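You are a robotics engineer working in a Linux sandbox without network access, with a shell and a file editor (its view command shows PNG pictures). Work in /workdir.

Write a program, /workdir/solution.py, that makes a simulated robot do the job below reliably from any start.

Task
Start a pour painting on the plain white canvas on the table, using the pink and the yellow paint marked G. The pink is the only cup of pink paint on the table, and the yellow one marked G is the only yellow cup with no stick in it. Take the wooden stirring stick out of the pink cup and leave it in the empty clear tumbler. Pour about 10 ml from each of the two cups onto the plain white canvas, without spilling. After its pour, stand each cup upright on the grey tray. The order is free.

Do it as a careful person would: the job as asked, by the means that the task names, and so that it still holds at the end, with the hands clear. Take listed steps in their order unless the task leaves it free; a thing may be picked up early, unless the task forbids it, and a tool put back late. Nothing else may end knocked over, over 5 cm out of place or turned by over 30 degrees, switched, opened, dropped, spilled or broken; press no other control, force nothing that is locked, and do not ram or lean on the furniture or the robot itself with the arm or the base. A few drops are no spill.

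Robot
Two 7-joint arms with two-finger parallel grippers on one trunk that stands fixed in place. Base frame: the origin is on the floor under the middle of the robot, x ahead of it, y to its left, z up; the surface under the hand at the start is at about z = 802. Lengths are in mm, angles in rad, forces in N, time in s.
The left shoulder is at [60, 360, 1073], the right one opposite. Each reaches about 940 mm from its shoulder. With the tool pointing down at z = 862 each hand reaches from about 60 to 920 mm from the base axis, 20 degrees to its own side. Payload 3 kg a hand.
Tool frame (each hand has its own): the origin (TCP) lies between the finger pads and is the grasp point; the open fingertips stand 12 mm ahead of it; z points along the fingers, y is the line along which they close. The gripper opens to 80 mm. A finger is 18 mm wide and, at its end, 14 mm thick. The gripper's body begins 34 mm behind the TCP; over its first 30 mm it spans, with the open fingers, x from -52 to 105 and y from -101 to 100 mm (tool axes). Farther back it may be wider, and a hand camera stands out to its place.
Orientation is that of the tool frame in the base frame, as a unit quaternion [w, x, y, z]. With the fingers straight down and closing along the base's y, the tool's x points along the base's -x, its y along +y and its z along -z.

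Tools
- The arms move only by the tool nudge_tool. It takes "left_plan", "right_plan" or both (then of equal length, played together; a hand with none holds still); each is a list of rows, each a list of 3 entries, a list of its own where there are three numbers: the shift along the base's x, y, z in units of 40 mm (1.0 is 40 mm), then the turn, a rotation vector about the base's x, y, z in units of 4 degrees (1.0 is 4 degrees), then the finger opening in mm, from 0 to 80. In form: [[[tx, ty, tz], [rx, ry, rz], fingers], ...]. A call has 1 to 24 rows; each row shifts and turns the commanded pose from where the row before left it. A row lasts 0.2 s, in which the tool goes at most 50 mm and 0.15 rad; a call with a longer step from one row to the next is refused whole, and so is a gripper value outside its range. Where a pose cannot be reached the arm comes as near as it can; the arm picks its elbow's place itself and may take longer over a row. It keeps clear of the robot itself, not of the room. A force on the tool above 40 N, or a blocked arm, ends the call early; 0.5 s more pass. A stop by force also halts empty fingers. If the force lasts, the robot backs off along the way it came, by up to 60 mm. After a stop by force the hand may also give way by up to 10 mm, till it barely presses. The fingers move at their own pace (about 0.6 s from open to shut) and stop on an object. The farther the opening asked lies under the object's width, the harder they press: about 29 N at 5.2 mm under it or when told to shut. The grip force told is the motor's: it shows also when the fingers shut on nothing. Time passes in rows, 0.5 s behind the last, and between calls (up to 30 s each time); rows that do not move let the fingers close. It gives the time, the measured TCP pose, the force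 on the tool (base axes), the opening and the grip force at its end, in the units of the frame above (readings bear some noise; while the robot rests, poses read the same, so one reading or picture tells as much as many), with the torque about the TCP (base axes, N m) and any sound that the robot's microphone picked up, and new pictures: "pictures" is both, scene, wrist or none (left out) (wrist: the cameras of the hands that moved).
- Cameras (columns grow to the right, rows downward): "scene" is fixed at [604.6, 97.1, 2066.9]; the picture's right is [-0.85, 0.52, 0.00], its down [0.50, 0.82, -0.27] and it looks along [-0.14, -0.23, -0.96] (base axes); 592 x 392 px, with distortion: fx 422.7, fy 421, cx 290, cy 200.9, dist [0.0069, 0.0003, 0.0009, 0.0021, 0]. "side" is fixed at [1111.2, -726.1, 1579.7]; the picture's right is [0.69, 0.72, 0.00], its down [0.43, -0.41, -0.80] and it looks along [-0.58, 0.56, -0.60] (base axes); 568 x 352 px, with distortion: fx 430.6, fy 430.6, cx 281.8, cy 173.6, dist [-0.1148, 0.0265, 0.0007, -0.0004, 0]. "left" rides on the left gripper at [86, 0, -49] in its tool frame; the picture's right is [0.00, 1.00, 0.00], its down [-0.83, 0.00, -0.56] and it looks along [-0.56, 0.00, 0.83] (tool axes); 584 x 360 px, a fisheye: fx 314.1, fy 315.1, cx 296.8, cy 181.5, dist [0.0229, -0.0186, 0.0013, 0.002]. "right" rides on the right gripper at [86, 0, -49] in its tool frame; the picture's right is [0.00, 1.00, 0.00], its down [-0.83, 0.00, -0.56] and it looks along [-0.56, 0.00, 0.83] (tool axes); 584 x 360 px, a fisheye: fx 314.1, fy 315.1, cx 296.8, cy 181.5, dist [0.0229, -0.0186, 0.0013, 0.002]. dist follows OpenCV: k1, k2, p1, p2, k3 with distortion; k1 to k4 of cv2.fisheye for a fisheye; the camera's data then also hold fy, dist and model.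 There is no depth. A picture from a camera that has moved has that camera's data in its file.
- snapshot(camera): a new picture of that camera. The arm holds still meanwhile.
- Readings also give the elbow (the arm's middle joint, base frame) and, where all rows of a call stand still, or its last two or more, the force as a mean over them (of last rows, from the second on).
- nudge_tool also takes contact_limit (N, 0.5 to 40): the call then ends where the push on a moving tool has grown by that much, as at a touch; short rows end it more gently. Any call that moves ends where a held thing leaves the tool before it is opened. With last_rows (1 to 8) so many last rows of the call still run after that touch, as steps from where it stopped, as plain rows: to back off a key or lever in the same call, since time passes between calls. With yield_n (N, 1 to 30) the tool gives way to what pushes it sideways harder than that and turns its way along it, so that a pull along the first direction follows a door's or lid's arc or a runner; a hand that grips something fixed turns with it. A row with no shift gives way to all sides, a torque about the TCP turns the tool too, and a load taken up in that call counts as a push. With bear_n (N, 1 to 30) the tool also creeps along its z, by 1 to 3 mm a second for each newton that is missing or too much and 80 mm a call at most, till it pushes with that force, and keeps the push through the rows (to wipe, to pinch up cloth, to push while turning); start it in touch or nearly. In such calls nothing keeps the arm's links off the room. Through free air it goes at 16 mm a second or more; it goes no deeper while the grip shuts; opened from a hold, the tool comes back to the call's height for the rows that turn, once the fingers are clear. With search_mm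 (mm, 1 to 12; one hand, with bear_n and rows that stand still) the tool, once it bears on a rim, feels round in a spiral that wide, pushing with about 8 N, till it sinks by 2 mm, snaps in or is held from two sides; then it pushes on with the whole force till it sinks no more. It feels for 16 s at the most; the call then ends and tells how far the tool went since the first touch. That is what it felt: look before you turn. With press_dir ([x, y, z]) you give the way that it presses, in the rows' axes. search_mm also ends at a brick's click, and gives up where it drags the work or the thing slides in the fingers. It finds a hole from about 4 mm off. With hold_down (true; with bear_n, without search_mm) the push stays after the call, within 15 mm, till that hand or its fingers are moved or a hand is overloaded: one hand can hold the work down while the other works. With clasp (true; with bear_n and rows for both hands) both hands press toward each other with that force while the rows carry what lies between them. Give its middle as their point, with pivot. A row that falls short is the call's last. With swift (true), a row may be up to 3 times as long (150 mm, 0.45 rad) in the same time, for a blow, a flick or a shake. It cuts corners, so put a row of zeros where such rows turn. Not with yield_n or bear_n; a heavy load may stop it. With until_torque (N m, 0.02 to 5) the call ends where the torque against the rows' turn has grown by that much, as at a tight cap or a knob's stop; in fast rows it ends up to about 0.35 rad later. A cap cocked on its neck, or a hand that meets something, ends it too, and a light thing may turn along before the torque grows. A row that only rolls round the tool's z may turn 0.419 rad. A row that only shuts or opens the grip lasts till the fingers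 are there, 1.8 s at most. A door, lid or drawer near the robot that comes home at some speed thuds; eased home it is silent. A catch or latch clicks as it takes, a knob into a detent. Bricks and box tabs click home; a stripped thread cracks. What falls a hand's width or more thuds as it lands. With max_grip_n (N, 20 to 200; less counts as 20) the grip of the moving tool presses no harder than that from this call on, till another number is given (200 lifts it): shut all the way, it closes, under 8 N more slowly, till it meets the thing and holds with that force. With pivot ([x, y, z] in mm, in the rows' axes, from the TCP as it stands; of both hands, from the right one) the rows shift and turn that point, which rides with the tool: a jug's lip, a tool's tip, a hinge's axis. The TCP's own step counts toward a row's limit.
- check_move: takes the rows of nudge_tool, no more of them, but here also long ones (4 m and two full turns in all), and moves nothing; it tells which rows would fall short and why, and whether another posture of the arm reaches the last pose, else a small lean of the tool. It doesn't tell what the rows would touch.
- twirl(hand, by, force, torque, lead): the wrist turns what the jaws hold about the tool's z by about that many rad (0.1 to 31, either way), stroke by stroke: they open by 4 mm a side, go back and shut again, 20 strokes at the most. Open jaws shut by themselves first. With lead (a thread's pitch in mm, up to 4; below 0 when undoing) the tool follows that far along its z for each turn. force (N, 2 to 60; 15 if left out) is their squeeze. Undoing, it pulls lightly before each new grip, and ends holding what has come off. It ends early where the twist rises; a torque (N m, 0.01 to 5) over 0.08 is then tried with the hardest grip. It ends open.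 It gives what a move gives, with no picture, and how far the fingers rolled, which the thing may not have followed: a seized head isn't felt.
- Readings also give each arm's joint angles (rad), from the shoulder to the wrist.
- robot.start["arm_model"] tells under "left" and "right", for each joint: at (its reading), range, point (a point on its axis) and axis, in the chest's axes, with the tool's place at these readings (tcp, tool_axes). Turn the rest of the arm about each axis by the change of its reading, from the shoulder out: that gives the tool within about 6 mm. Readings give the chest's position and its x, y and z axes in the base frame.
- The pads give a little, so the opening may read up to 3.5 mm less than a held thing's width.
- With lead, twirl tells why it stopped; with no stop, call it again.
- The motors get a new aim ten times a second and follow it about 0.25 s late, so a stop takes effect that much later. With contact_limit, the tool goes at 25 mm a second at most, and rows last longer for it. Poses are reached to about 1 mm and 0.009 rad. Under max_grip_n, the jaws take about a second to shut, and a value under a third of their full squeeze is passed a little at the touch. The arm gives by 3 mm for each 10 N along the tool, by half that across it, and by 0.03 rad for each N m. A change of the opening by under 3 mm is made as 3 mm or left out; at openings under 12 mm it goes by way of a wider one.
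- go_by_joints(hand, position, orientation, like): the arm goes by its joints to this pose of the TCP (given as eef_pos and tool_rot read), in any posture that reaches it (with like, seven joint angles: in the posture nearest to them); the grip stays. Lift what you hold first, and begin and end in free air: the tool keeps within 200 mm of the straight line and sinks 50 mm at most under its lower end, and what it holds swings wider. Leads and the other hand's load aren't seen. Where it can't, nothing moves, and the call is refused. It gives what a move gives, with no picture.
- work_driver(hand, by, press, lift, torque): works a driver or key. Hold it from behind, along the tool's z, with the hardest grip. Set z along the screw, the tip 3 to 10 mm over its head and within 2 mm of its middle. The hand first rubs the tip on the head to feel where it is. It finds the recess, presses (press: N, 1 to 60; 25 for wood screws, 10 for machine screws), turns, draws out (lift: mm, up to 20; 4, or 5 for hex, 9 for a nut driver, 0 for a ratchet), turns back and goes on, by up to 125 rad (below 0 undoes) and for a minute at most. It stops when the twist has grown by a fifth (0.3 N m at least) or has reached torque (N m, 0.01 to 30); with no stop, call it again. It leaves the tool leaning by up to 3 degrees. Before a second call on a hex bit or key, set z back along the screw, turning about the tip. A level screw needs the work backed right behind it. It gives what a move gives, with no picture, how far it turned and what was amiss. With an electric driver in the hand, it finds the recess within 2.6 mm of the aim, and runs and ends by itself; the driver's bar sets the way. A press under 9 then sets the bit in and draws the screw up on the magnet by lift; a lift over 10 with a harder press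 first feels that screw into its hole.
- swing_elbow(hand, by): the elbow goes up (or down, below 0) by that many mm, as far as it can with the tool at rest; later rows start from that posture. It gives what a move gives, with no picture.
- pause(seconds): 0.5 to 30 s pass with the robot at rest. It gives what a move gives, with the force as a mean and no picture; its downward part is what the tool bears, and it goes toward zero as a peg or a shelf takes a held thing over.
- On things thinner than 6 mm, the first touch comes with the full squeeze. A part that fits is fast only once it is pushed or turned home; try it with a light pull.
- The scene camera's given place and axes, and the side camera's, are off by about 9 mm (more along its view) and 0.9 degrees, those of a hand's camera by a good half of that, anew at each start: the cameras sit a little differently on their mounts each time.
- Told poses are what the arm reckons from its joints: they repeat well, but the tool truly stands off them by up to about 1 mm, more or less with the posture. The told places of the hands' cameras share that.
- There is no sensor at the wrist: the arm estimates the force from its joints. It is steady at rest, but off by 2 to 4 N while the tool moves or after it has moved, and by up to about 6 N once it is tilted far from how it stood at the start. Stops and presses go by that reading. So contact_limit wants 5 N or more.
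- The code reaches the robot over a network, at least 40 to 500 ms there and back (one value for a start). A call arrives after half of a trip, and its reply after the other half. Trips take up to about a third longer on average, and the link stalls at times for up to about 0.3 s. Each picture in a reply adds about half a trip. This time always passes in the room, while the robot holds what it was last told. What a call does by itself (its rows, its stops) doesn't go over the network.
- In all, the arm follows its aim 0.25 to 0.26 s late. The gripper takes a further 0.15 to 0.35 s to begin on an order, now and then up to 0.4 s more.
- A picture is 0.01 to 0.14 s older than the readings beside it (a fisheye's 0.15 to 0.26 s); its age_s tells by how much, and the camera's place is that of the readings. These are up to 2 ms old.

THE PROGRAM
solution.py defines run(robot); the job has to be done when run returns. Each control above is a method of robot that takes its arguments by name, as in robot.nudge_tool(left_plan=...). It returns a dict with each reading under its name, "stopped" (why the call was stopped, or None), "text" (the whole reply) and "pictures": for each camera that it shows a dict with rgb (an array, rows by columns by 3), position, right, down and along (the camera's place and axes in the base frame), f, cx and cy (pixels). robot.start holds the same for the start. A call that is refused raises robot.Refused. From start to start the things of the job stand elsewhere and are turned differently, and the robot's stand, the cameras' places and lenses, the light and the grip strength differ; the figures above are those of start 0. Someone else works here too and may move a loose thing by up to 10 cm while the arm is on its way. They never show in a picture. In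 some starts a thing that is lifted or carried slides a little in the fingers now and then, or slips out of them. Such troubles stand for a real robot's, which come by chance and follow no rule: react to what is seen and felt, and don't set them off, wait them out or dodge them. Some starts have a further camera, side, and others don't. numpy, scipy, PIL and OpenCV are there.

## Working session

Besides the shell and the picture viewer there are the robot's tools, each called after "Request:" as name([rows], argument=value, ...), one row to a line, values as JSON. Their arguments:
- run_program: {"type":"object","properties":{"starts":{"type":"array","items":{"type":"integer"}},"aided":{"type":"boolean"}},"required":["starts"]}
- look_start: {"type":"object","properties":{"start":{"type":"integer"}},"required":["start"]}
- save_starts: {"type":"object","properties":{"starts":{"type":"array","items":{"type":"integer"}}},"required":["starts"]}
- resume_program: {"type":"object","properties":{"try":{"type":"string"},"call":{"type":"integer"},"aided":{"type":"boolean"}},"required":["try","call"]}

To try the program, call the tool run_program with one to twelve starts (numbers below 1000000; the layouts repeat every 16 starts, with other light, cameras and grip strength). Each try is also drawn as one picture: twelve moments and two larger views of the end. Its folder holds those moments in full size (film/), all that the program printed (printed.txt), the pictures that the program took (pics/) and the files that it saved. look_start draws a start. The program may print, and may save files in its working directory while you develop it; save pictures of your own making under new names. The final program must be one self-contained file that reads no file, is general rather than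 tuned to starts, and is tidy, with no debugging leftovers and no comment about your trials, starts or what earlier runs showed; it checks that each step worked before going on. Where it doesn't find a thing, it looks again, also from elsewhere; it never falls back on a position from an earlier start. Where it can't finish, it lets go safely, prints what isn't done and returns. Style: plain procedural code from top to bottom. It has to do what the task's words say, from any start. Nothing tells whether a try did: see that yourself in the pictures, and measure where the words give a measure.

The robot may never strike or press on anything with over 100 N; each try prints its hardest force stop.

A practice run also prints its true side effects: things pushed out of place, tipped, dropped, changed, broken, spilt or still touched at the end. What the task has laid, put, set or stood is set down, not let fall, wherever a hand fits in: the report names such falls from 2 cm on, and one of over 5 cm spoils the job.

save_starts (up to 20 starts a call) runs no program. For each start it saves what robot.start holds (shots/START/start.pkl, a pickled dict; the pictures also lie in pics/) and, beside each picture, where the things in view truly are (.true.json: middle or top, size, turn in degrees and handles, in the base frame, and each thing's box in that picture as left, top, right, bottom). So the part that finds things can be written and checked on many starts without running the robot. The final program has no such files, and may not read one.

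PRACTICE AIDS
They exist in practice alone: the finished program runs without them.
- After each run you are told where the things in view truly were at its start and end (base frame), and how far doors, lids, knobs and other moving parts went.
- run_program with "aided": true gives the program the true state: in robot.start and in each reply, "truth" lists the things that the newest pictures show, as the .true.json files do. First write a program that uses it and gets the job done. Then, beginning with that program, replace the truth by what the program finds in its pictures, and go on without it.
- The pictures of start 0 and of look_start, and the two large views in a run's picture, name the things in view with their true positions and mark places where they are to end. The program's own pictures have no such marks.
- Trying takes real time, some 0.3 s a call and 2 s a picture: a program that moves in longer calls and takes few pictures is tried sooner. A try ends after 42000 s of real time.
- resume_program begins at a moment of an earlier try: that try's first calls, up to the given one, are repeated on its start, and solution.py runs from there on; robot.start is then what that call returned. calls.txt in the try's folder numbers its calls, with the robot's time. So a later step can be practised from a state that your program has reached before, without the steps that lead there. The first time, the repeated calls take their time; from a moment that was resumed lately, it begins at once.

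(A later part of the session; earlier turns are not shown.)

View /workdir/tmp/scene0.png

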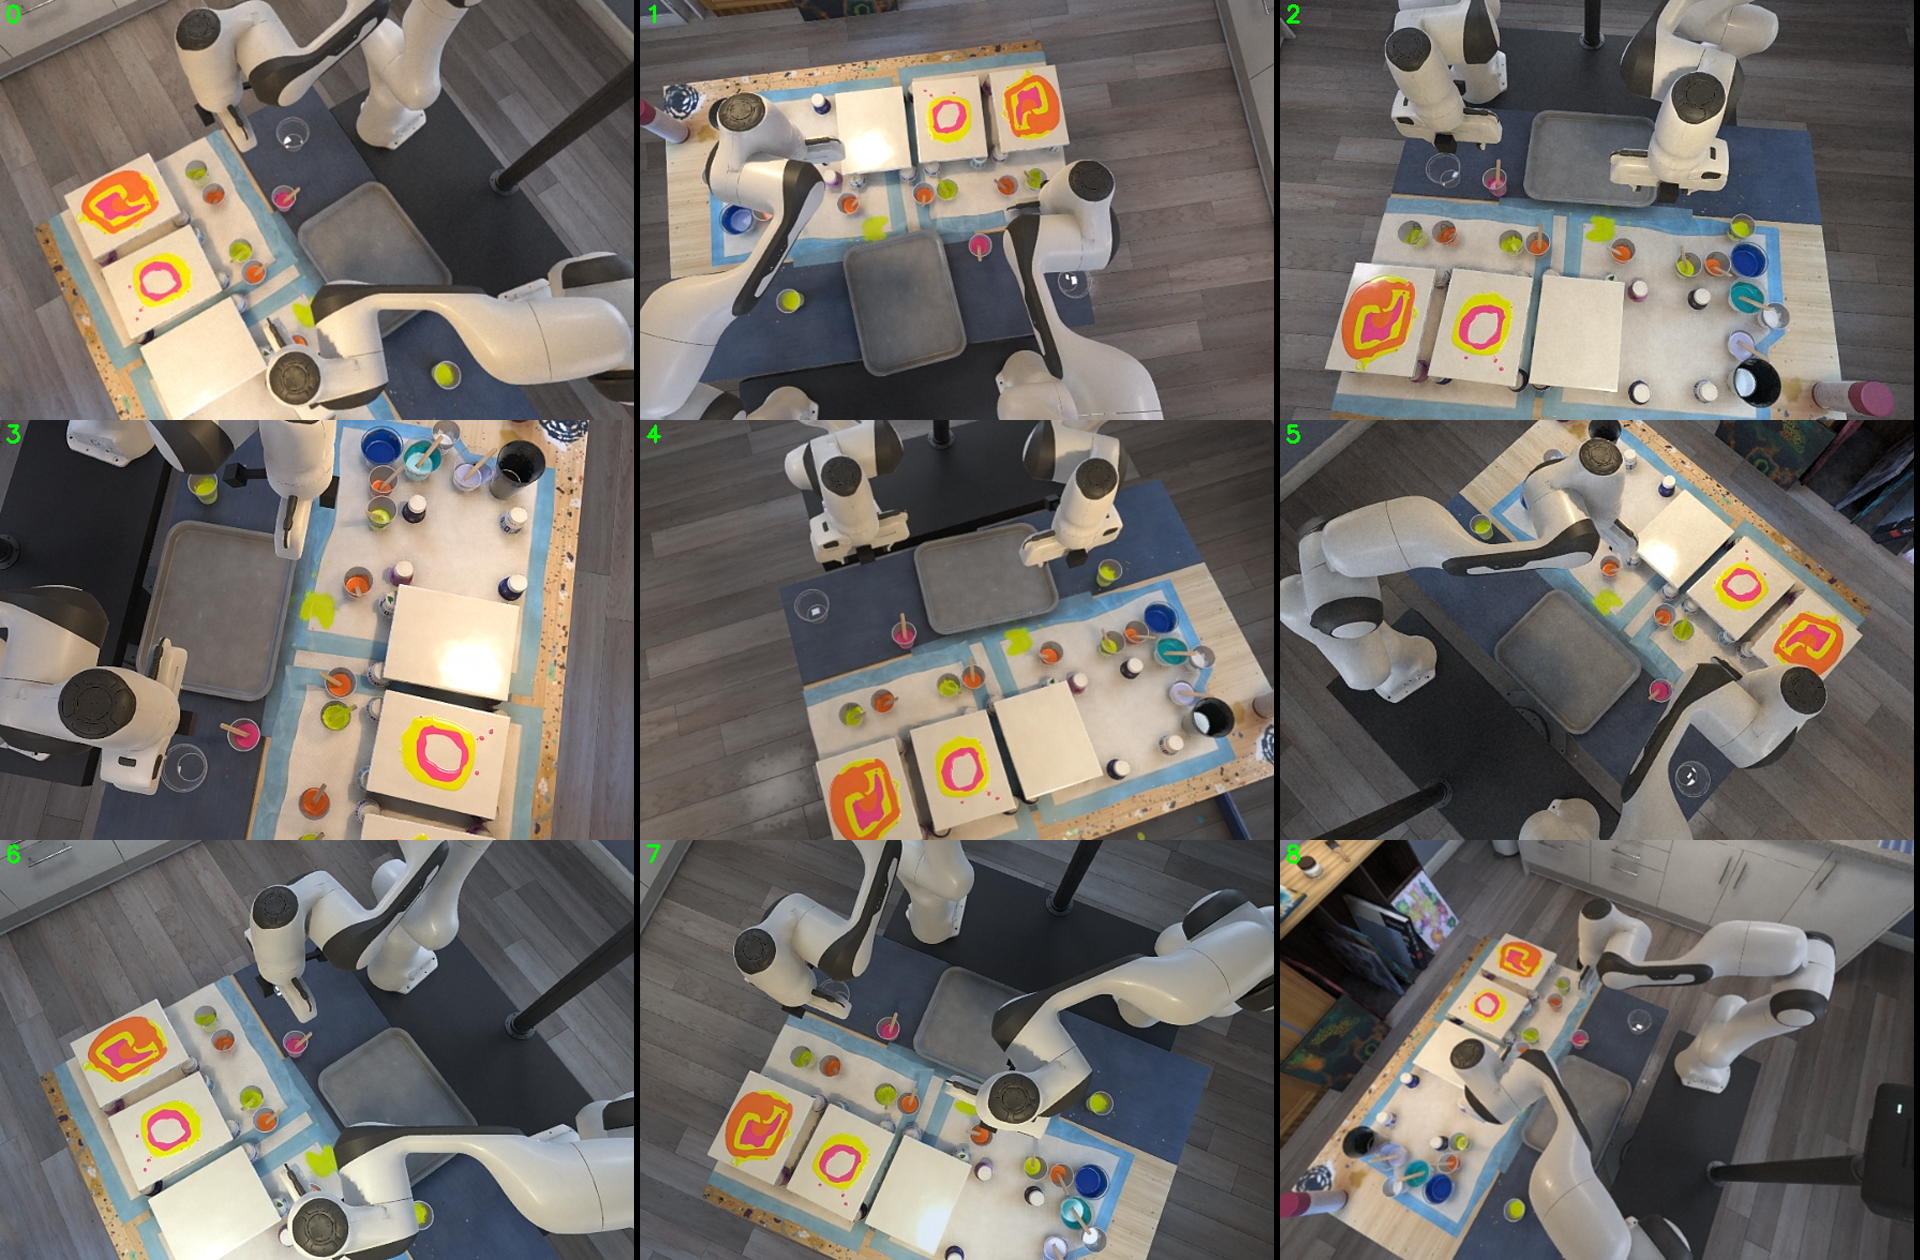

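View /workdir/tmp/side0.png

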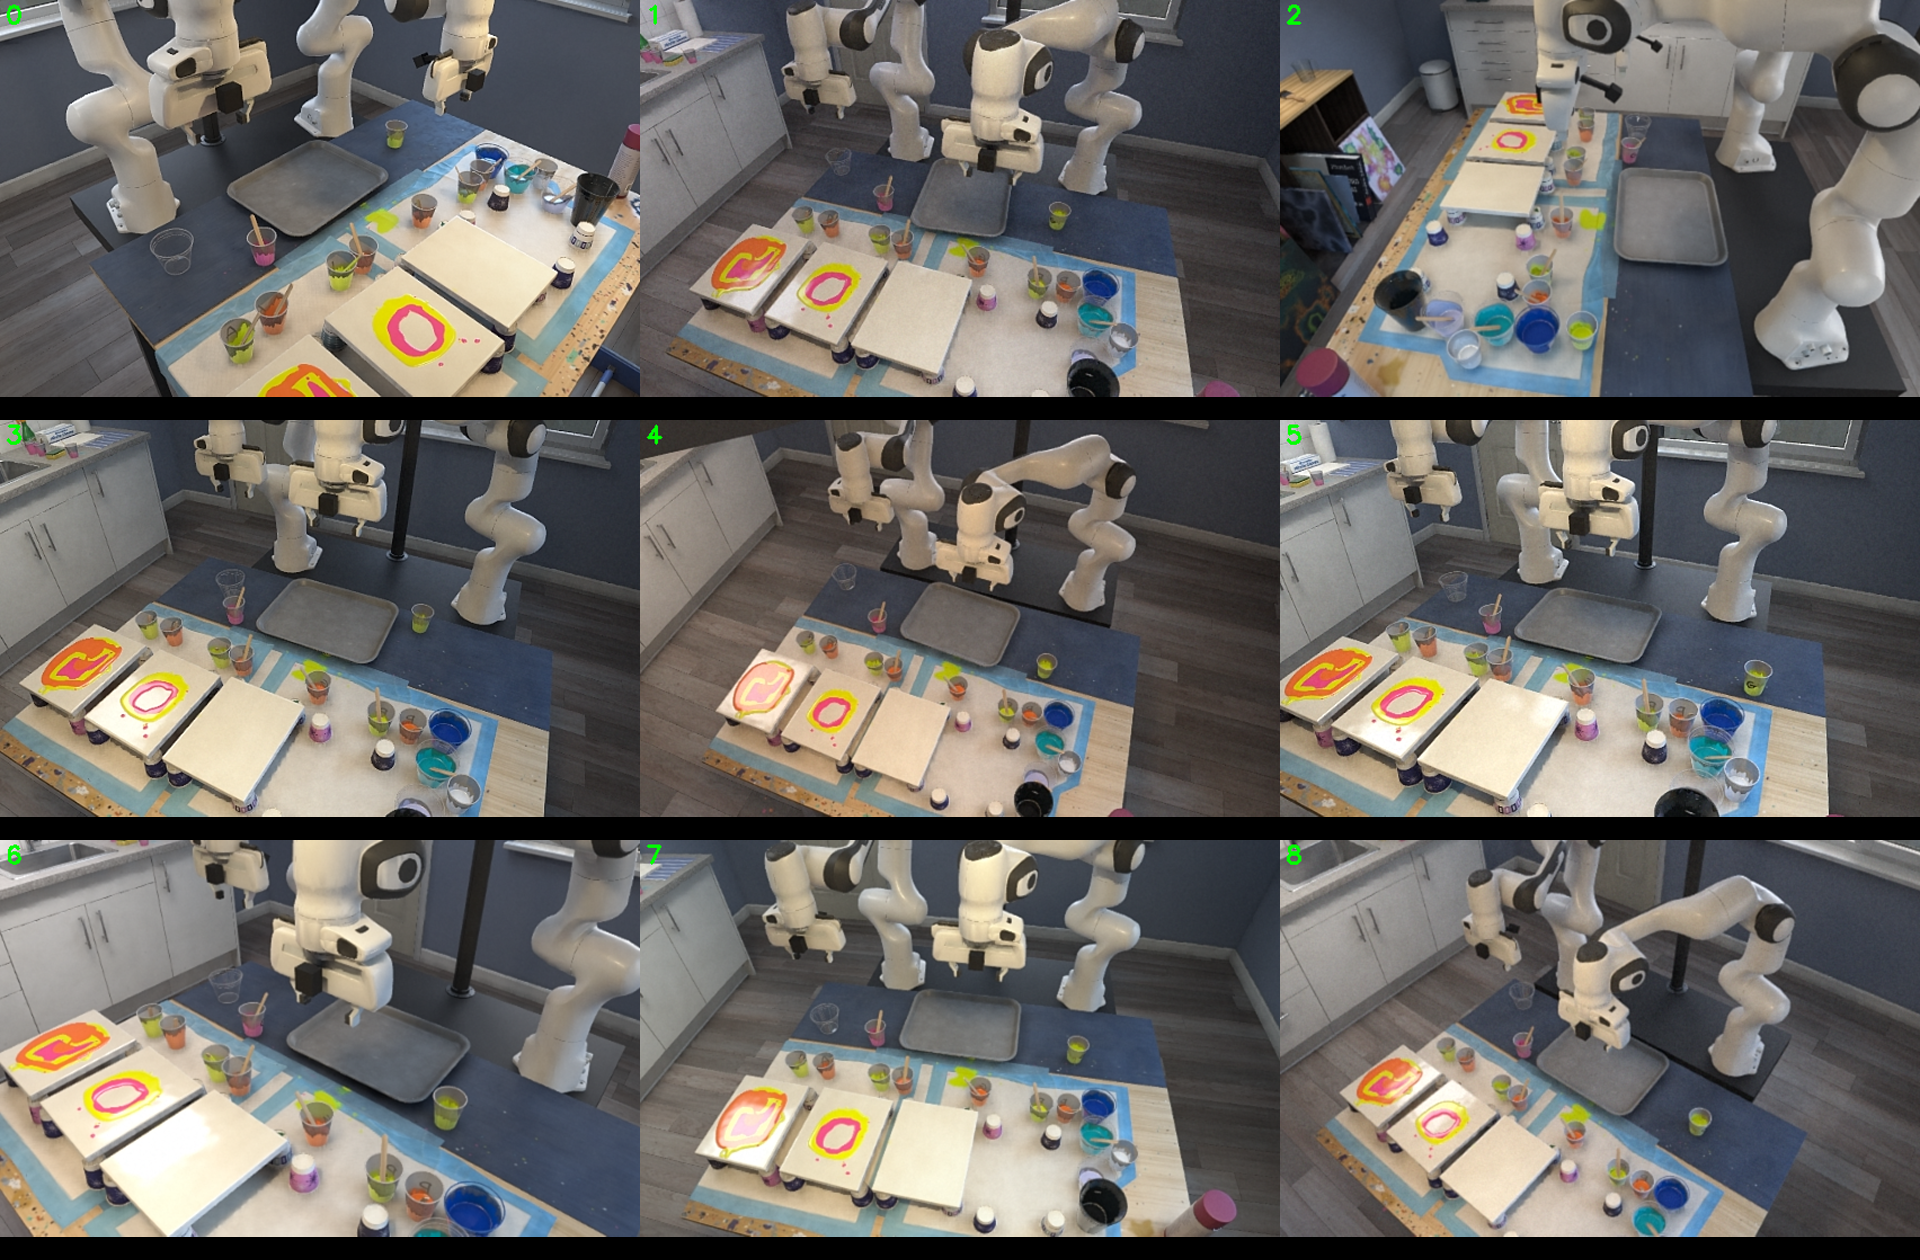

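View /workdir/tmp/scene1.png

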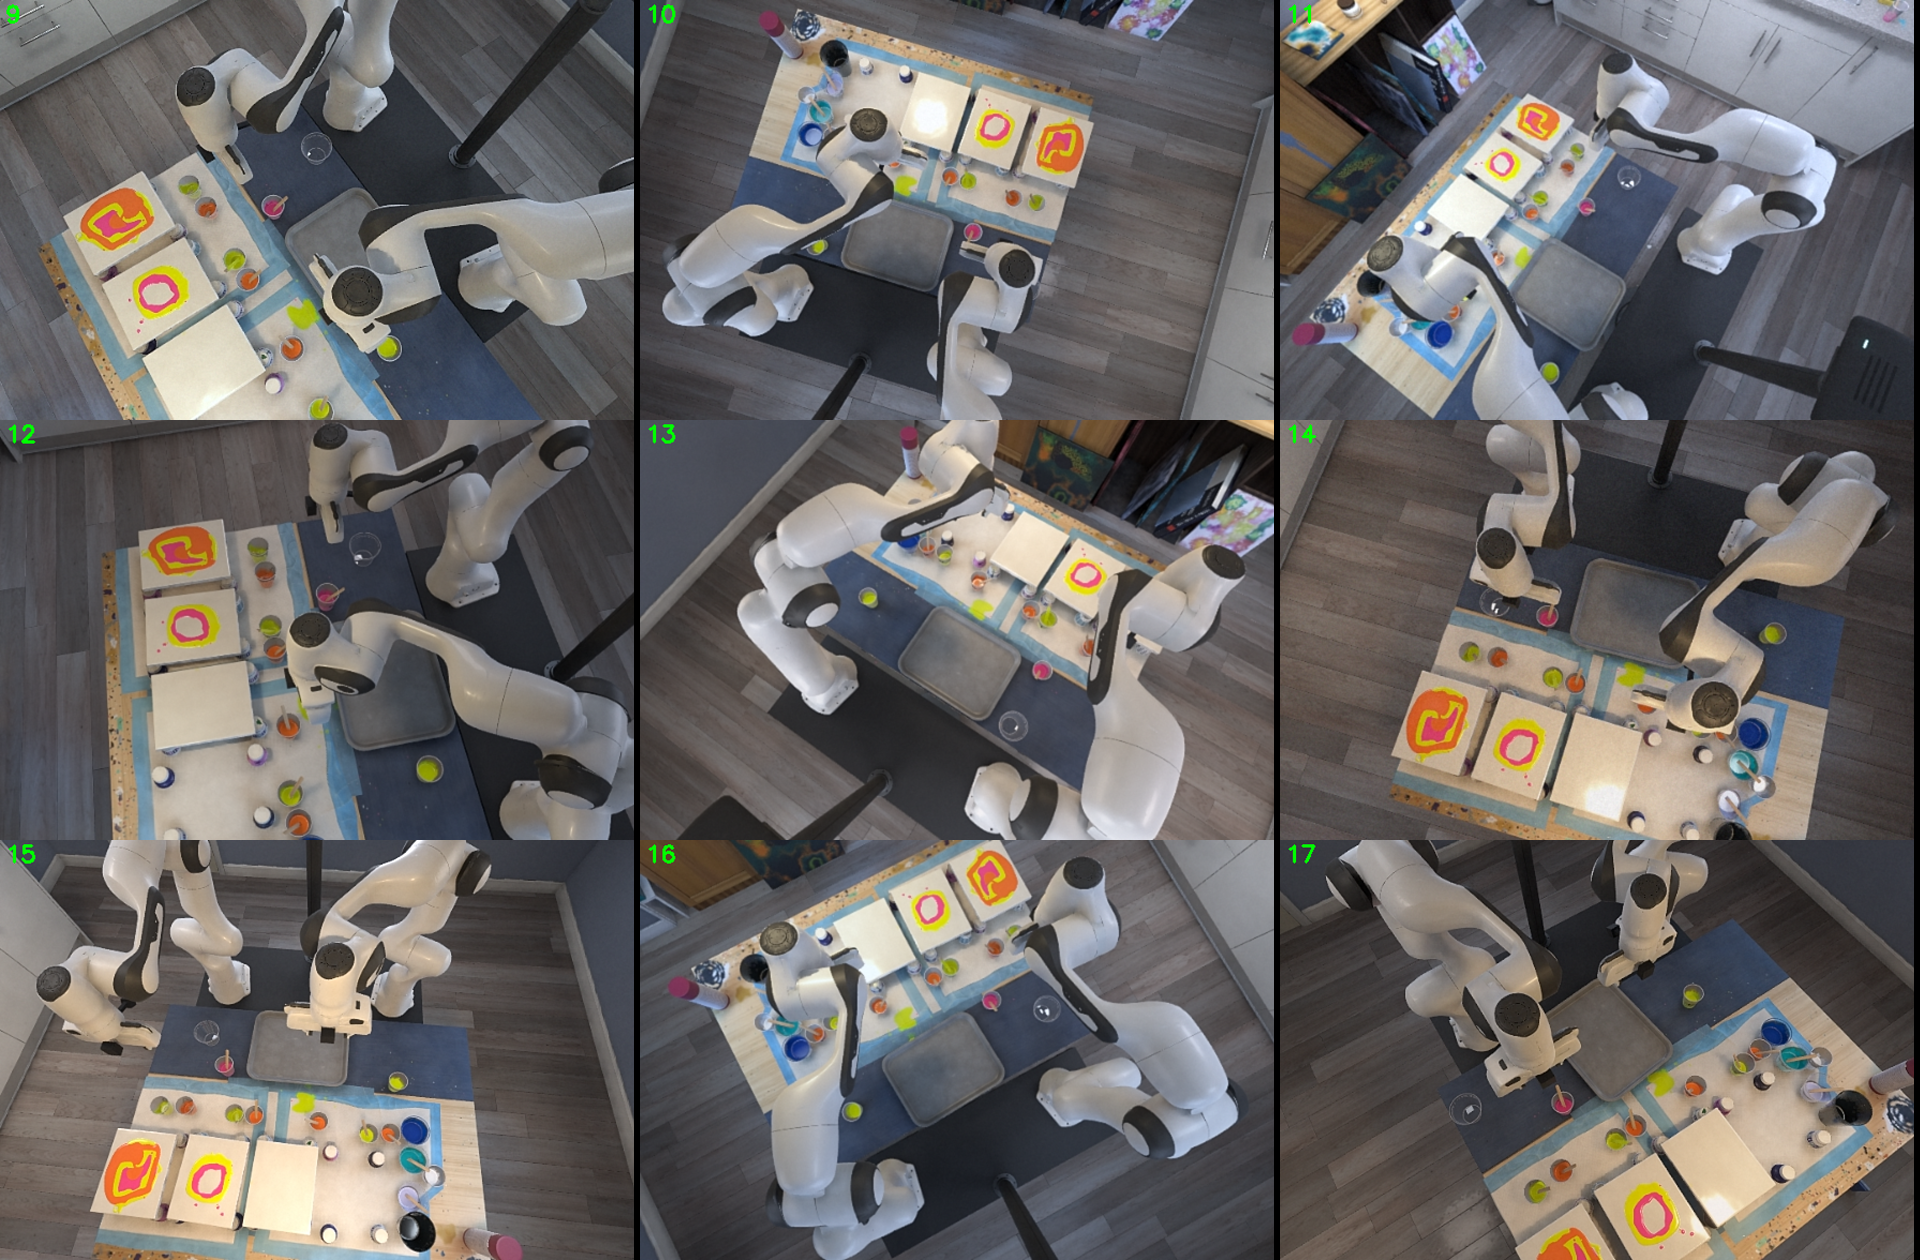

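View /workdir/tmp/right0.png

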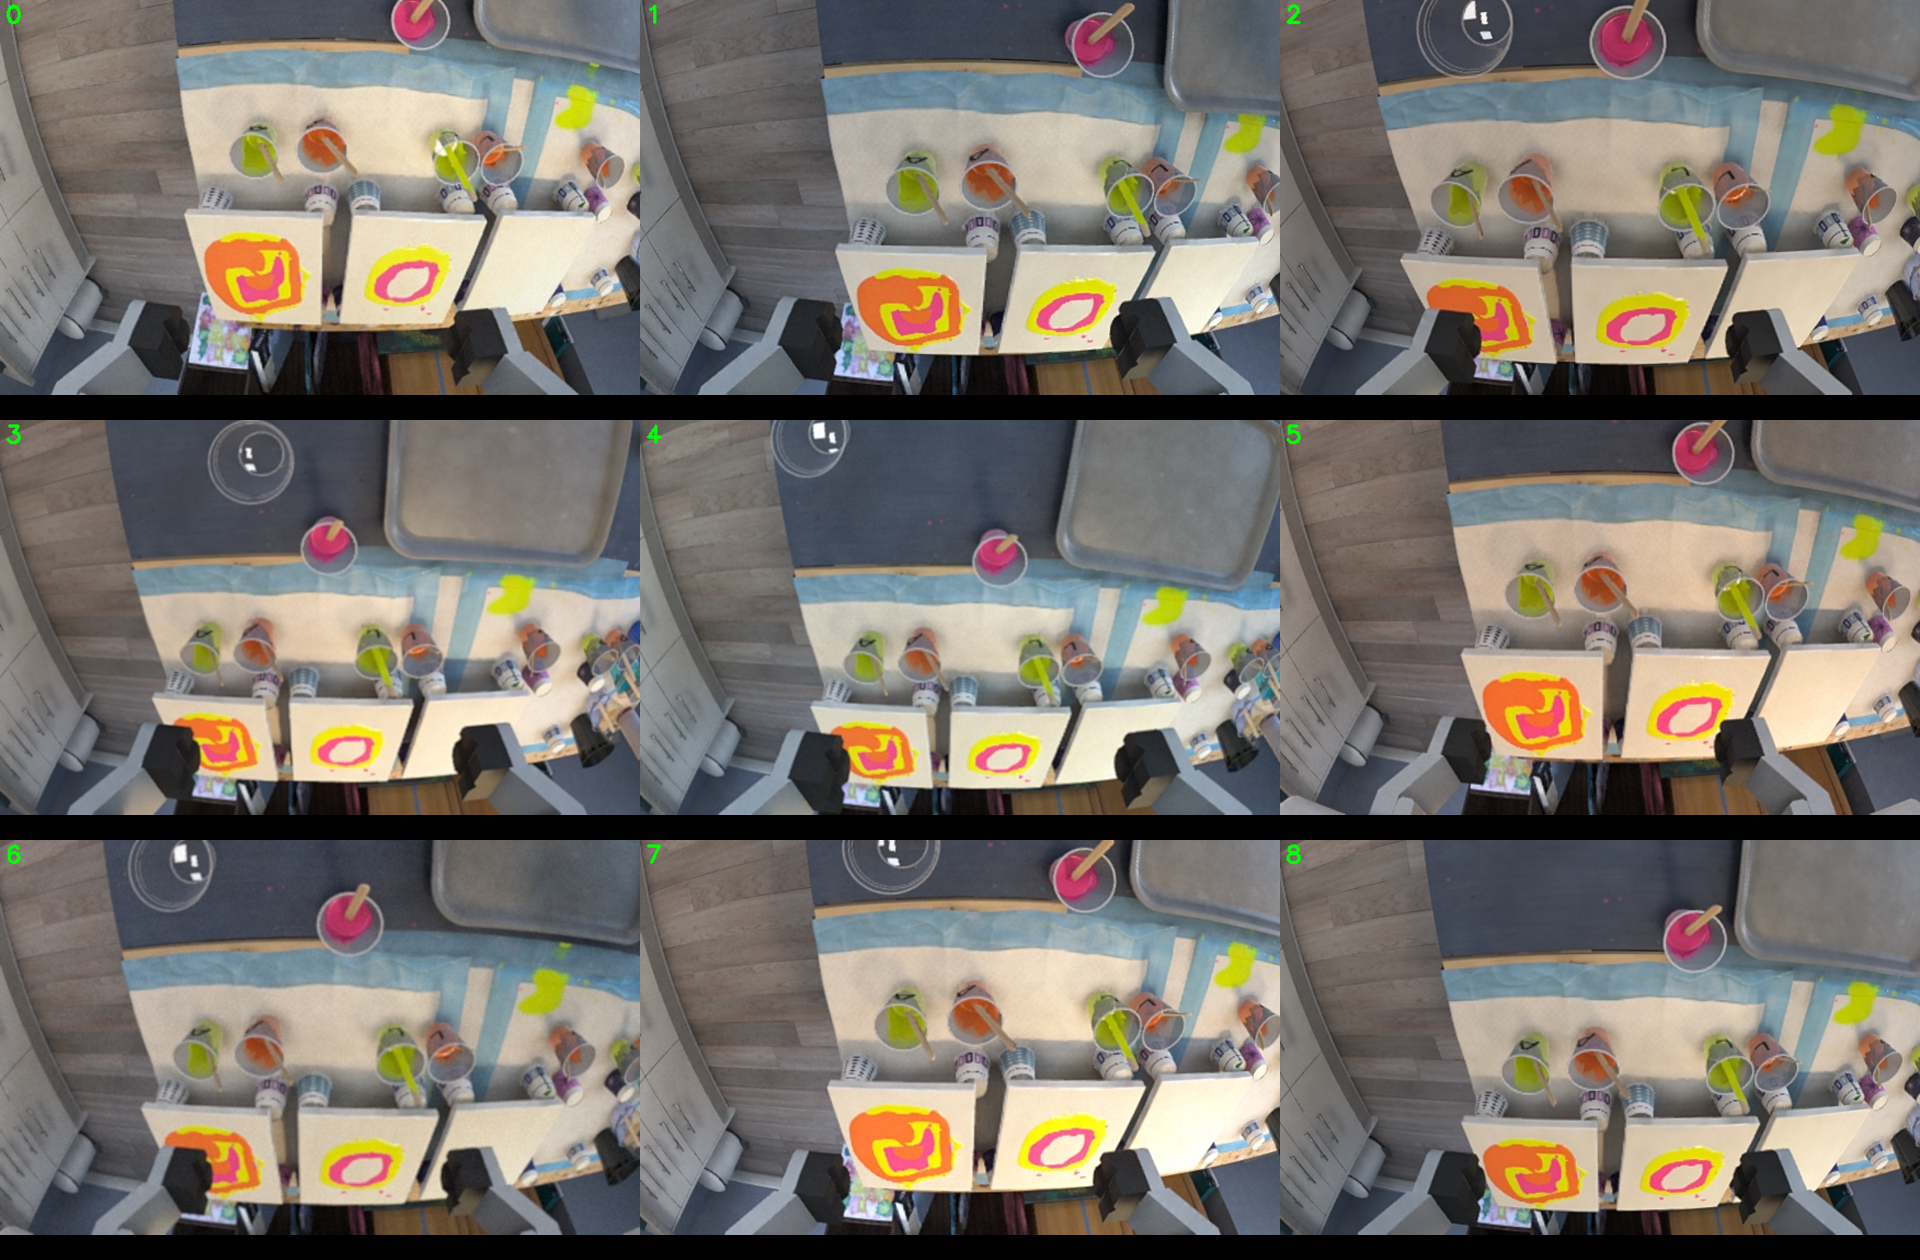

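```bash
cd /workdir && mkdir -p dev && cat > dev/lib.py <<'E'
import math
import cv2
import numpy as np
from scipy.optimize import least_squares
from scipy.spatial.transform import Rotation

UP = np.array([0.0, 0.0, 1.0])

def unit(v):
    v = np.asarray(v, float)
    return v / np.linalg.norm(v, axis=-1, keepdims=True)

def turn(vec):
    return Rotation.from_rotvec(np.asarray(vec, float)).as_matrix()

def rotvec(R):
    return Rotation.from_matrix(R).as_rotvec()

def tool_axes(heading, swing):
    """heading: direction (rad) the hand faces (camera behind); swing: fingers forward from straight down"""
    return turn([0, 0, heading]) @ turn([0, -swing, 0]) @ np.diag([-1.0, 1.0, -1.0])

def pose_of(r, hand):
    w, x, y, z = r[hand + "_tool_rot"]
    return np.array(r[hand + "_eef_pos"], float), Rotation.from_quat([x, y, z, w]).as_matrix()

def cam_axes(pic):
    R = np.array([pic["right"], pic["down"], pic["along"]], float).T
    u, _, vt = np.linalg.svd(R)
    return u @ vt

def project(pic, P):
    c = (np.asarray(P, float) - pic["position"]) @ cam_axes(pic)
    k = np.asarray(pic.get("dist", np.zeros(5)), float)
    x, y, z = c[..., 0], c[..., 1], c[..., 2]
    if pic.get("model") == "fisheye":
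        r = np.maximum(np.hypot(x, y), 1e-9)
        t = np.arctan2(r, z)
        s = t * (1 + k[0] * t**2 + k[1] * t**4 + k[2] * t**6 + k[3] * t**8) / r
        u, v = x * s, y * s
    else:
        z = np.maximum(z, 1e-3)
        x, y = x / z, y / z
        r2 = x * x + y * y
        s = 1 + k[0] * r2 + k[1] * r2**2 + k[4] * r2**3
        u = x * s + 2 * k[2] * x * y + k[3] * (r2 + 2 * x * x)
        v = y * s + k[2] * (r2 + 2 * y * y) + 2 * k[3] * x * y
    return np.stack([pic["cx"] + pic["f"] * u, pic["cy"] + pic.get("fy", pic["f"]) * v], -1)

def rays(pic, px):
    px = np.asarray(px, float)
    K = np.array([[pic["f"], 0, pic["cx"]], [0, pic.get("fy", pic["f"]), pic["cy"]], [0, 0, 1]])
    k = np.asarray(pic.get("dist", np.zeros(5)), float)
    flat = np.ascontiguousarray(px.reshape(-1, 1, 2))
    if pic.get("model") == "fisheye":
        n = cv2.fisheye.undistortPoints(flat, K, k[:4])
    else:
        n = cv2.undistortPoints(flat, K, k)
    n = n.reshape(px.shape)
    return unit(np.concatenate([n, np.ones(n.shape[:-1] + (1,))], -1)) @ cam_axes(pic).T

def on_plane(pic, px, z):
    d = rays(pic, px)
    o = np.asarray(pic["position"], float)
    return o + d * ((z - o[2]) / d[..., 2:3])

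def fk(model, q, chest=(0, 0, 1073.0)):
    R, t = np.eye(3), np.zeros(3)
    pts, axes = [], []
    for p, a, d in zip(np.array(model["point"]), np.array(model["axis"]), np.asarray(q) - model["at"]):
        pts.append(R @ p + t + chest)
        axes.append(R @ a)
        Q = turn(unit(a) * d)
        R, t = R @ Q, t + R @ (p - Q @ p)
    return R @ model["tcp"] + t + chest, R @ np.array(model["tool_axes"]).T, np.array(pts), np.array(axes)

def ik(model, p, R, q0, margin=0.05, iters=80):
    lo, hi = np.array(model["range"]).T
    q = np.array(q0, float)
    for _ in range(iters):
        tp, tR, pts, axes = fk(model, q)
        e = np.r_[p - tp, 300 * rotvec(R @ tR.T)]
        if np.linalg.norm(e) < 0.2:
            break
        J = np.vstack([np.cross(axes, tp - pts).T, 300 * axes.T])
        dq = J.T @ np.linalg.solve(J @ J.T + 100 * np.eye(6), e)
        q = np.clip(q + dq * min(1, 0.3 / np.abs(dq).max()), lo + margin, hi - margin)
    return q, np.linalg.norm(e)
E
cat > tmp/reach.py <<'E'
import sys; sys.path.insert(0,'dev')
from lib import *
import pickle
np.set_printoptions(precision=2,suppress=True,linewidth=150)
st=pickle.load(open('shots/0/start.pkl','rb'))
for s in [1,2,17]:
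    s2=pickle.load(open(f'shots/{s}/start.pkl','rb'))
    for h in ['left','right']:
        p,R,pts,ax=fk(st['arm_model'][h],s2[h+'_joint angles'])
        print(p-s2[h+'_eef_pos'], rotvec(R@pose_of(s2,h)[1].T), s2[h+'_joint angles'])
m=st['arm_model']['left']
for psi in [20,30,40,50,60]:
    best=0
    q=np.array([0.45,1.0,0,1.0,0,0.8,0])
    for d in range(750,960,5):
        hd=-0.45
        p=np.array([60+d*math.cos(hd),360+d*math.sin(hd),945])
        q2,e=ik(m,p,tool_axes(hd,math.radians(psi)),q)
        if e<1: best=d; q=q2
    print(psi,best,q,fk(m,q)[2][4])
for s in range(20):
    s2=pickle.load(open(f'shots/{s}/start.pkl','rb'))
    out=[]
    for h in ['left','right']:
        p,R=pose_of(s2,h); pic=s2['pictures'][h]
        out+= [R.T@(pic['position']-p), np.degrees(rotvec(R.T@cam_axes(pic)))]
    print(s,*out, s2['pictures']['left']['cx'],s2['pictures']['scene']['f'],s2['pictures']['scene']['model'])
E
python3 tmp/reach.py
```

```text
[-0.16 -0.16  0.49] [-0.  0.  0.] [0.328, 0.314, 0.073, 1.393, -0.024, 1.435, 0.401]
[ 0.25 -0.01  0.13] [-0. -0. -0.] [-0.086, -0.396, -0.003, 2.272, -0.002, 1.265, -0.089]
[ 0.27  0.3  -0.07] [-0. -0.  0.] [0.232, 0.003, 0.082, 1.77, 0.0, 1.368, 0.316]
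[ 0.04  0.38 -0.19] [-0.  0.  0.] [0.103, -0.326, 0.148, 2.279, 0.051, 1.187, 0.223]
[-0.21  0.06 -0.12] [ 0.  0. -0.] [0.744, -0.426, 0.108, 2.327, 0.047, 1.239, 0.827]
[0.51 0.46 0.47] [-0. -0.  0.] [0.047, -0.525, 0.079, 2.3, 0.04, 1.363, 0.106]
20 870 [ 0.45  1.18 -0.    0.62  0.    0.99  0.  ] [ 705.17   48.41 1109.43]
30 900 [ 0.45  1.31 -0.    0.47  0.    0.84 -0.  ] [ 707.74   47.15 1080.06]
40 920 [ 0.45  1.35 -0.    0.47  0.    0.62 -0.  ] [ 707.35   47.35 1046.93]
50 930 [0.45 1.32 0.   0.61 0.   0.33 0.  ] [ 703.69   49.13 1010.68]
60 935 [0.45 1.41 0.   0.56 0.   0.13 0.  ] [700.78  50.53 972.34]
0 [ 86.5   -0.03 -49.1 ] [-26.82 -26.81  87.09] [ 85.2   0.4 -48.5] [-26.87 -26.78  87.06] 296.8 422.7 radial
1 [ 85.9    0.3  -49.47] [-26.72 -26.8   87.06] [ 85.4   -0.73 -48.4 ] [-26.79 -26.8   87.11] 296.8 387.5 radial
2 [ 86.3   0.2 -49.4] [-26.76 -26.79  87.1 ] [ 85.1  -0.1 -48.7] [-26.73 -26.79  87.1 ] 296.8 400.8 radial
3 [ 86.6  -0.4 -49. ] [-26.83 -26.89  87.08] [ 86.1   0.7 -48.6] [-26.87 -26.88  87.07] 296.8 535.0 radial
4 [ 85.8   -0.7  -49.57] [-26.86 -26.72  87.12] [ 86.9    0.22 -48.6 ] [-26.86 -26.81  87.08] 296.8 514.3 radial
5 [ 86.2   -0.53 -49.27] [-26.65 -26.71  87.11] [ 86.3    0.55 -48.3 ] [-26.7  -26.77  87.09] 296.8 383.8 radial
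6 [ 85.6  -0.3 -49.2] [-26.74 -26.69  87.07] [ 86.7   0.2 -48.7] [-26.82 -26.72  87.13] 296.8 415.0 radial
7 [ 86.     0.67 -49.43] [-26.82 -26.82  87.08] [ 85.6   -0.8  -48.53] [-26.83 -26.78  87.08] 296.8 400.3 radial
8 [ 85.7  -0.5 -49.3] [-26.93 -26.84  87.12] [ 87.1   0.  -48.4] [-26.96 -26.81  87.11] 296.8 297.1 radial
9 [ 85.7    0.13 -49.  ] [-26.85 -26.79  87.11] [ 86.2  -0.8 -48.7] [-26.83 -26.79  87.17] 296.8 389.9 radial
10 [ 85.6    0.3  -49.57] [-26.8  -26.77  87.07] [ 85.7  -1.  -48.1] [-26.81 -26.77  87.08] 296.8 320.8 radial
11 [ 86.2   -0.23 -49.27] [-26.73 -26.83  87.14] [ 86.1   0.8 -48.6] [-26.79 -26.8   87.07] 296.8 296.2 radial
12 [ 85.6   0.3 -49.1] [-26.67 -26.77  87.14] [ 86.1   -0.87 -48.6 ] [-26.73 -26.72  87.1 ] 296.8 535.0 radial
13 [ 86.4   0.5 -49. ] [-26.74 -26.81  87.13] [ 86.4   0.4 -47.4] [-26.74 -26.77  87.14] 296.8 296.7 radial
14 [ 86.2  -0.1 -49.4] [-26.83 -26.74  87.1 ] [ 85.9    0.93 -48.43] [-26.82 -26.86  87.07] 296.8 383.7 radial
15 [ 85.6   0.3 -49.3] [-26.93 -26.88  87.08] [ 86.2   -1.06 -48.63] [-26.91 -26.89  87.15] 296.8 302.8 radial
16 [ 85.5    0.07 -49.4 ] [-26.74 -26.81  87.09] [ 86.3   -0.62 -48.77] [-26.76 -26.78  87.02] 296.8 318.6 radial
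17 [ 86.2   0.1 -49.2] [-26.76 -26.89  87.11] [ 84.9    0.03 -48.77] [-26.73 -26.84  87.07] 296.8 369.3 radial
18 [ 86.    0.4 -49.6] [-26.79 -26.77  87.14] [ 85.6  -0.5 -48.7] [-26.77 -26.81  87.15] 296.8 397.4 radial
19 [ 85.6  -0.2 -49.2] [-26.84 -26.77  87.15] [ 86.6  -0.7 -48.6] [-26.87 -26.76  87.17] 296.8 408.5 radial
```

```bash
cd /workdir && cat > dev/mv.py <<'E'

S = {}
def rows_between(p0, R0, p1, R1, grip, step=40.0, astep=0.13):
    dp, dr = p1 - p0, rotvec(R1 @ R0.T)
    n = max(np.linalg.norm(dp) / step, np.linalg.norm(dr) / astep, 0.5)
    n = int(math.ceil(n)) + 2
    w = np.minimum(1.0, np.minimum(np.arange(n) + 1, n - np.arange(n)) / 3.0)
    w = w / w.sum()
    return [[(dp * k / 40).tolist(), (np.degrees(dr) * k / 4).tolist(), float(grip)] for k in w]

def go(robot, hand, p, R, grip, step=40.0, astep=0.13, **kw):
    p0, R0 = pose_of(S['r'], hand)
    rows = rows_between(p0, R0, np.asarray(p, float), R, grip, step, astep)
    for i in range(0, len(rows), 24):
        r = robot.nudge_tool(**{hand + '_plan': rows[i:i + 24]}, **kw)
        S['r'] = r
        if r['stopped']:
            print('STOP', r['stopped']); break
    p1, R1 = pose_of(r, hand)
    print(hand, 't', r['clock'], 'err', np.round(p1 - p, 1), np.round(np.degrees(rotvec(R1 @ R.T)), 2), 'q', r[hand + '_joint angles'], 'F', r[hand+'_wrist_force'], 'w', r[hand+'_grip_width'], r[hand+'_grip_force'])
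    return r

LOG = []
def snap(robot, cam, tag=''):
    r = robot.snapshot(camera=cam)
    LOG.append(dict(tag=tag, cam=cam, pic=r['pictures'][cam], r={k: v for k, v in r.items() if k != 'pictures'}, last={k: v for k, v in S['r'].items() if k != 'pictures'}))
    return r
def dump():
    import pickle
    pickle.dump(LOG, open('log.pkl', 'wb'))
E
cat > dev/e1.py <<'E'

def run(robot):
    S['r'] = robot.start
    try:
        main(robot)
    finally:
        dump()

def main(robot):
    rad = math.radians
    print(robot.start['truth'])
    print([a for a in dir(robot) if not a.startswith('_')])
    cup = np.array([344.0, 341.0, 800.0])
    go(robot, 'left', [480, 341, 1100], tool_axes(0, rad(-30)), 80)
    r = snap(robot, 'left', 'far')
    print(r['text'], r.keys())
    R = tool_axes(0, rad(-30))
    g = cup + [0, 0, 56]
    go(robot, 'left', g + [0, 0, 70], R, 80)
    snap(robot, 'left', 'hover')
    go(robot, 'right', [400, 130, 930], tool_axes(rad(100), rad(35)), 80)
    snap(robot, 'right', 'obs')
    go(robot, 'left', g, R, 80, step=15)
    snap(robot, 'left', 'atgrasp')
    snap(robot, 'right', 'atgrasp')
    r = robot.nudge_tool(left_plan=[[[0,0,0],[0,0,0],0]]*3, max_grip_n=20)
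    S['r'] = r
    print(r['text'])
    snap(robot, 'left', 'shut')
    snap(robot, 'right', 'shut')
    go(robot, 'left', g + [0, 0, 60], R, 0, step=15)
    print(robot.pause(seconds=1)['text'])
    snap(robot, 'left', 'lift')
    snap(robot, 'right', 'lift')
    go(robot, 'right', [450, -200, 1100], tool_axes(rad(30), rad(10)), 80)
    go(robot, 'left', g + [0, 0, 180], R, 0, step=25)
    print(robot.check_move(left_plan=[[[20,0,0],[0,0,0],0]]))
    go(robot, 'right', [800, -190, 1000], tool_axes(rad(70), rad(20)), 80)
    hd = -0.43
    go(robot, 'left', [650, 90, 1040], tool_axes(hd, rad(-20)), 0, step=25)
    go(robot, 'left', [800, 20, 1010], tool_axes(hd, rad(10)), 0, step=20, astep=0.05)
    lip = np.array([810, 15, 876+50.0])
    up_t = R.T @ UP
    lip_t = R.T @ np.array([-31.0, 0, 14])
    for th in [50, 54, 58, 60, 62, 64, 66, 68, 70, 72]:
        R2 = tool_axes(hd, rad(th - 30))
        go(robot, 'left', lip - R2 @ lip_t, R2, 0, step=10, astep=0.02)
        snap(robot, 'left', f'p{th}')
        r = robot.pause(seconds=3)
        print(th, r['text'].split('\n')[-1])
        snap(robot, 'left', f'q{th}')
        r = snap(robot, 'right', f'q{th}')
        print([t for t in (r['truth']['things'] if isinstance(r['truth'], dict) else r['truth']) if t['centre'][2] > 880 or 'canvas' in t['name']])
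E
cat dev/lib.py dev/mv.py dev/e1.py > solution.py
```

```text
(no output)
```

Request:
run_program(starts=[0], aided=true)

```text
start 0: the program ran to its end; ended at 88 s after 72 calls; force stops 0; side effects: cup G yellow tipped; cup G yellow is still touched; picture: runs/002_start0/film.png
truly, at the start (base frame, mm): pink-tipped cup-g stirring stick middle [443.0, -267.0, 853.0], turned -12.0 degrees; plastic tumbler middle [337.0, -426.0, 836.0], turned 18.0 degrees; paint cup middle [459.0, -270.0, 836.0], turned -90.0 degrees; white canvas middle [842.0, -7.0, 868.0], turned -91.0 degrees; drip tray middle [326.0, -6.0, 811.0], turned -87.0 degrees; paint cup middle [344.0, 341.0, 835.0], turned -45.0 degrees; orange-tipped cup-g stirring stick middle [634.0, 73.0, 856.0], turned 99.0 degrees; paint cup middle [631.0, 89.0, 837.0], turned -90.0 degrees; yellow-tipped cup-p stirring stick middle [644.0, 249.0, 854.0], turned 36.0 degrees; paper cup middle [724.0, 138.0, 831.0], turned -58.0 degrees; paper cup middle [714.0, 66.0, 831.0], turned -82.0 degrees; paint cup middle [656.0, 258.0, 837.0], turned -90.0 degrees; orange-tipped cup-p stirring stick middle [660.0, 337.0, 854.0], turned -150.0 degrees; paper cup middle [731.0, 294.0, 831.0], turned -70.0 degrees; paint cup middle [647.0, 330.0, 837.0], turned -90.0 degrees; orange-tipped cup-a stirring stick middle [625.0, -361.0, 856.0], turned -108.0 degrees
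truly, at the end (base frame, mm): pink-tipped cup-g stirring stick middle [443.0, -267.0, 853.0], turned -12.0 degrees; plastic tumbler middle [337.0, -426.0, 836.0], turned 18.0 degrees; paint cup middle [459.0, -270.0, 836.0], turned -90.0 degrees; white canvas middle [842.0, -7.0, 868.0], turned -91.0 degrees; drip tray middle [326.0, -6.0, 811.0], turned -87.0 degrees; paint cup middle [848.0, -4.0, 944.0], turned -99.0 degrees; ring patterned canvas middle [846.0, -237.0, 868.0], turned -92.0 degrees; paper cup middle [945.0, 69.0, 831.0], turned -89.0 degrees; paper cup middle [714.0, 66.0, 831.0], turned -82.0 degrees; paper cup middle [722.0, -166.0, 831.0], turned -85.0 degrees; paper cup middle [714.0, -91.0, 831.0], turned -75.0 degrees; paper cup middle [955.0, -88.0, 831.0], turned -80.0 degrees; paper cup middle [724.0, 138.0, 831.0], turned -58.0 degrees; yellow-tipped cup-l stirring stick middle [644.0, -192.0, 854.0], turned -147.0 degrees; paper cup middle [725.0, -313.0, 831.0], turned -90.0 degrees; orange-tipped cup-g stirring stick middle [634.0, 73.0, 856.0], turned 99.0 degrees
0.354, 0.873, 0.098, 1.3, -0.155, 0.344, 0.093] F [-0.2, 0.7, -0.6] w 49.9 16.1
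66 chest axes: [[1.0, 0.0, 0.0], [0.0, 1.0, 0.0], [0.0, 0.0, 1.0]]
[{'name': 'white canvas', 'centre': [842.0, -7.0, 868.0], 'size': [203.0, 254.0, 17.0], 'yaw': -91.0, 'tilt': 0, 'foot_top_z': [859.0, 876.0]}, {'name': 'paint cup', 'centre': [850.0, -4.0, 941.0], 'size': [62.0, 61.0, 70.0], 'yaw': -94.0, 'tilt': 65, 'foot_top_z': [886.0, 995.0]}, {'name': 'ring patterned canvas', 'centre': [846.0, -237.0, 868.0], 'size': [203.0, 254.0, 17.0], 'yaw': -92.0, 'tilt': 0, 'foot_top_z': [859.0, 876.0]}]
left t 73.6 err [ 0.3 -0.1  0.3] [-0.19  0.06  0.03] q [0.353, 0.866, 0.096, 1.33, -0.157, 0.288, 0.098] F [-0.9, 0.5, -1.4] w 49.9 15.7
68 chest axes: [[1.0, 0.0, 0.0], [0.0, 1.0, 0.0], [0.0, 0.0, 1.0]]
[{'name': 'white canvas', 'centre': [842.0, -7.0, 868.0], 'size': [203.0, 254.0, 17.0], 'yaw': -91.0, 'tilt': 0, 'foot_top_z': [859.0, 876.0]}, {'name': 'paint cup', 'centre': [849.0, -4.0, 942.0], 'size': [62.0, 61.0, 70.0], 'yaw': -96.0, 'tilt': 67, 'foot_top_z': [888.0, 995.0]}, {'name': 'ring patterned canvas', 'centre': [846.0, -237.0, 868.0], 'size': [203.0, 254.0, 17.0], 'yaw': -92.0, 'tilt': 0, 'foot_top_z': [859.0, 876.0]}]
left t 78.8 err [-0.4  0.2 -0.4] [0.   0.12 0.04] q [0.36, 0.857, 0.082, 1.361, -0.166, 0.232, 0.108] F [0.3, 0.9, -0.5] w 49.9 15.9
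70 chest axes: [[1.0, 0.0, 0.0], [0.0, 1.0, 0.0], [0.0, 0.0, 1.0]]
[{'name': 'white canvas', 'centre': [842.0, -7.0, 868.0], 'size': [203.0, 254.0, 17.0], 'yaw': -91.0, 'tilt': 0, 'foot_top_z': [859.0, 876.0]}, {'name': 'paint cup', 'centre': [848.0, -4.0, 942.0], 'size': [62.0, 61.0, 70.0], 'yaw': -97.0, 'tilt': 69, 'foot_top_z': [889.0, 996.0]}, {'name': 'ring patterned canvas', 'centre': [846.0, -237.0, 868.0], 'size': [203.0, 254.0, 17.0], 'yaw': -92.0, 'tilt': 0, 'foot_top_z': [859.0, 876.0]}]
left t 84.1 err [-0.4 -0.2  0.1] [ 0.04 -0.    0.03] q [0.367, 0.852, 0.07, 1.388, -0.171, 0.173, 0.12] F [0.0, 0.6, 0.7] w 49.9 15.9
72 chest axes: [[1.0, 0.0, 0.0], [0.0, 1.0, 0.0], [0.0, 0.0, 1.0]]
[{'name': 'white canvas', 'centre': [842.0, -7.0, 868.0], 'size': [203.0, 254.0, 17.0], 'yaw': -91.0, 'tilt': 0, 'foot_top_z': [859.0, 876.0]}, {'name': 'paint cup', 'centre': [848.0, -4.0, 944.0], 'size': [62.0, 61.0, 70.0], 'yaw': -99.0, 'tilt': 71, 'foot_top_z': [892.0, 997.0]}, {'name': 'ring patterned canvas', 'centre': [846.0, -237.0, 868.0], 'size': [203.0, 254.0, 17.0], 'yaw': -92.0, 'tilt': 0, 'foot_top_z': [859.0, 876.0]}]
```

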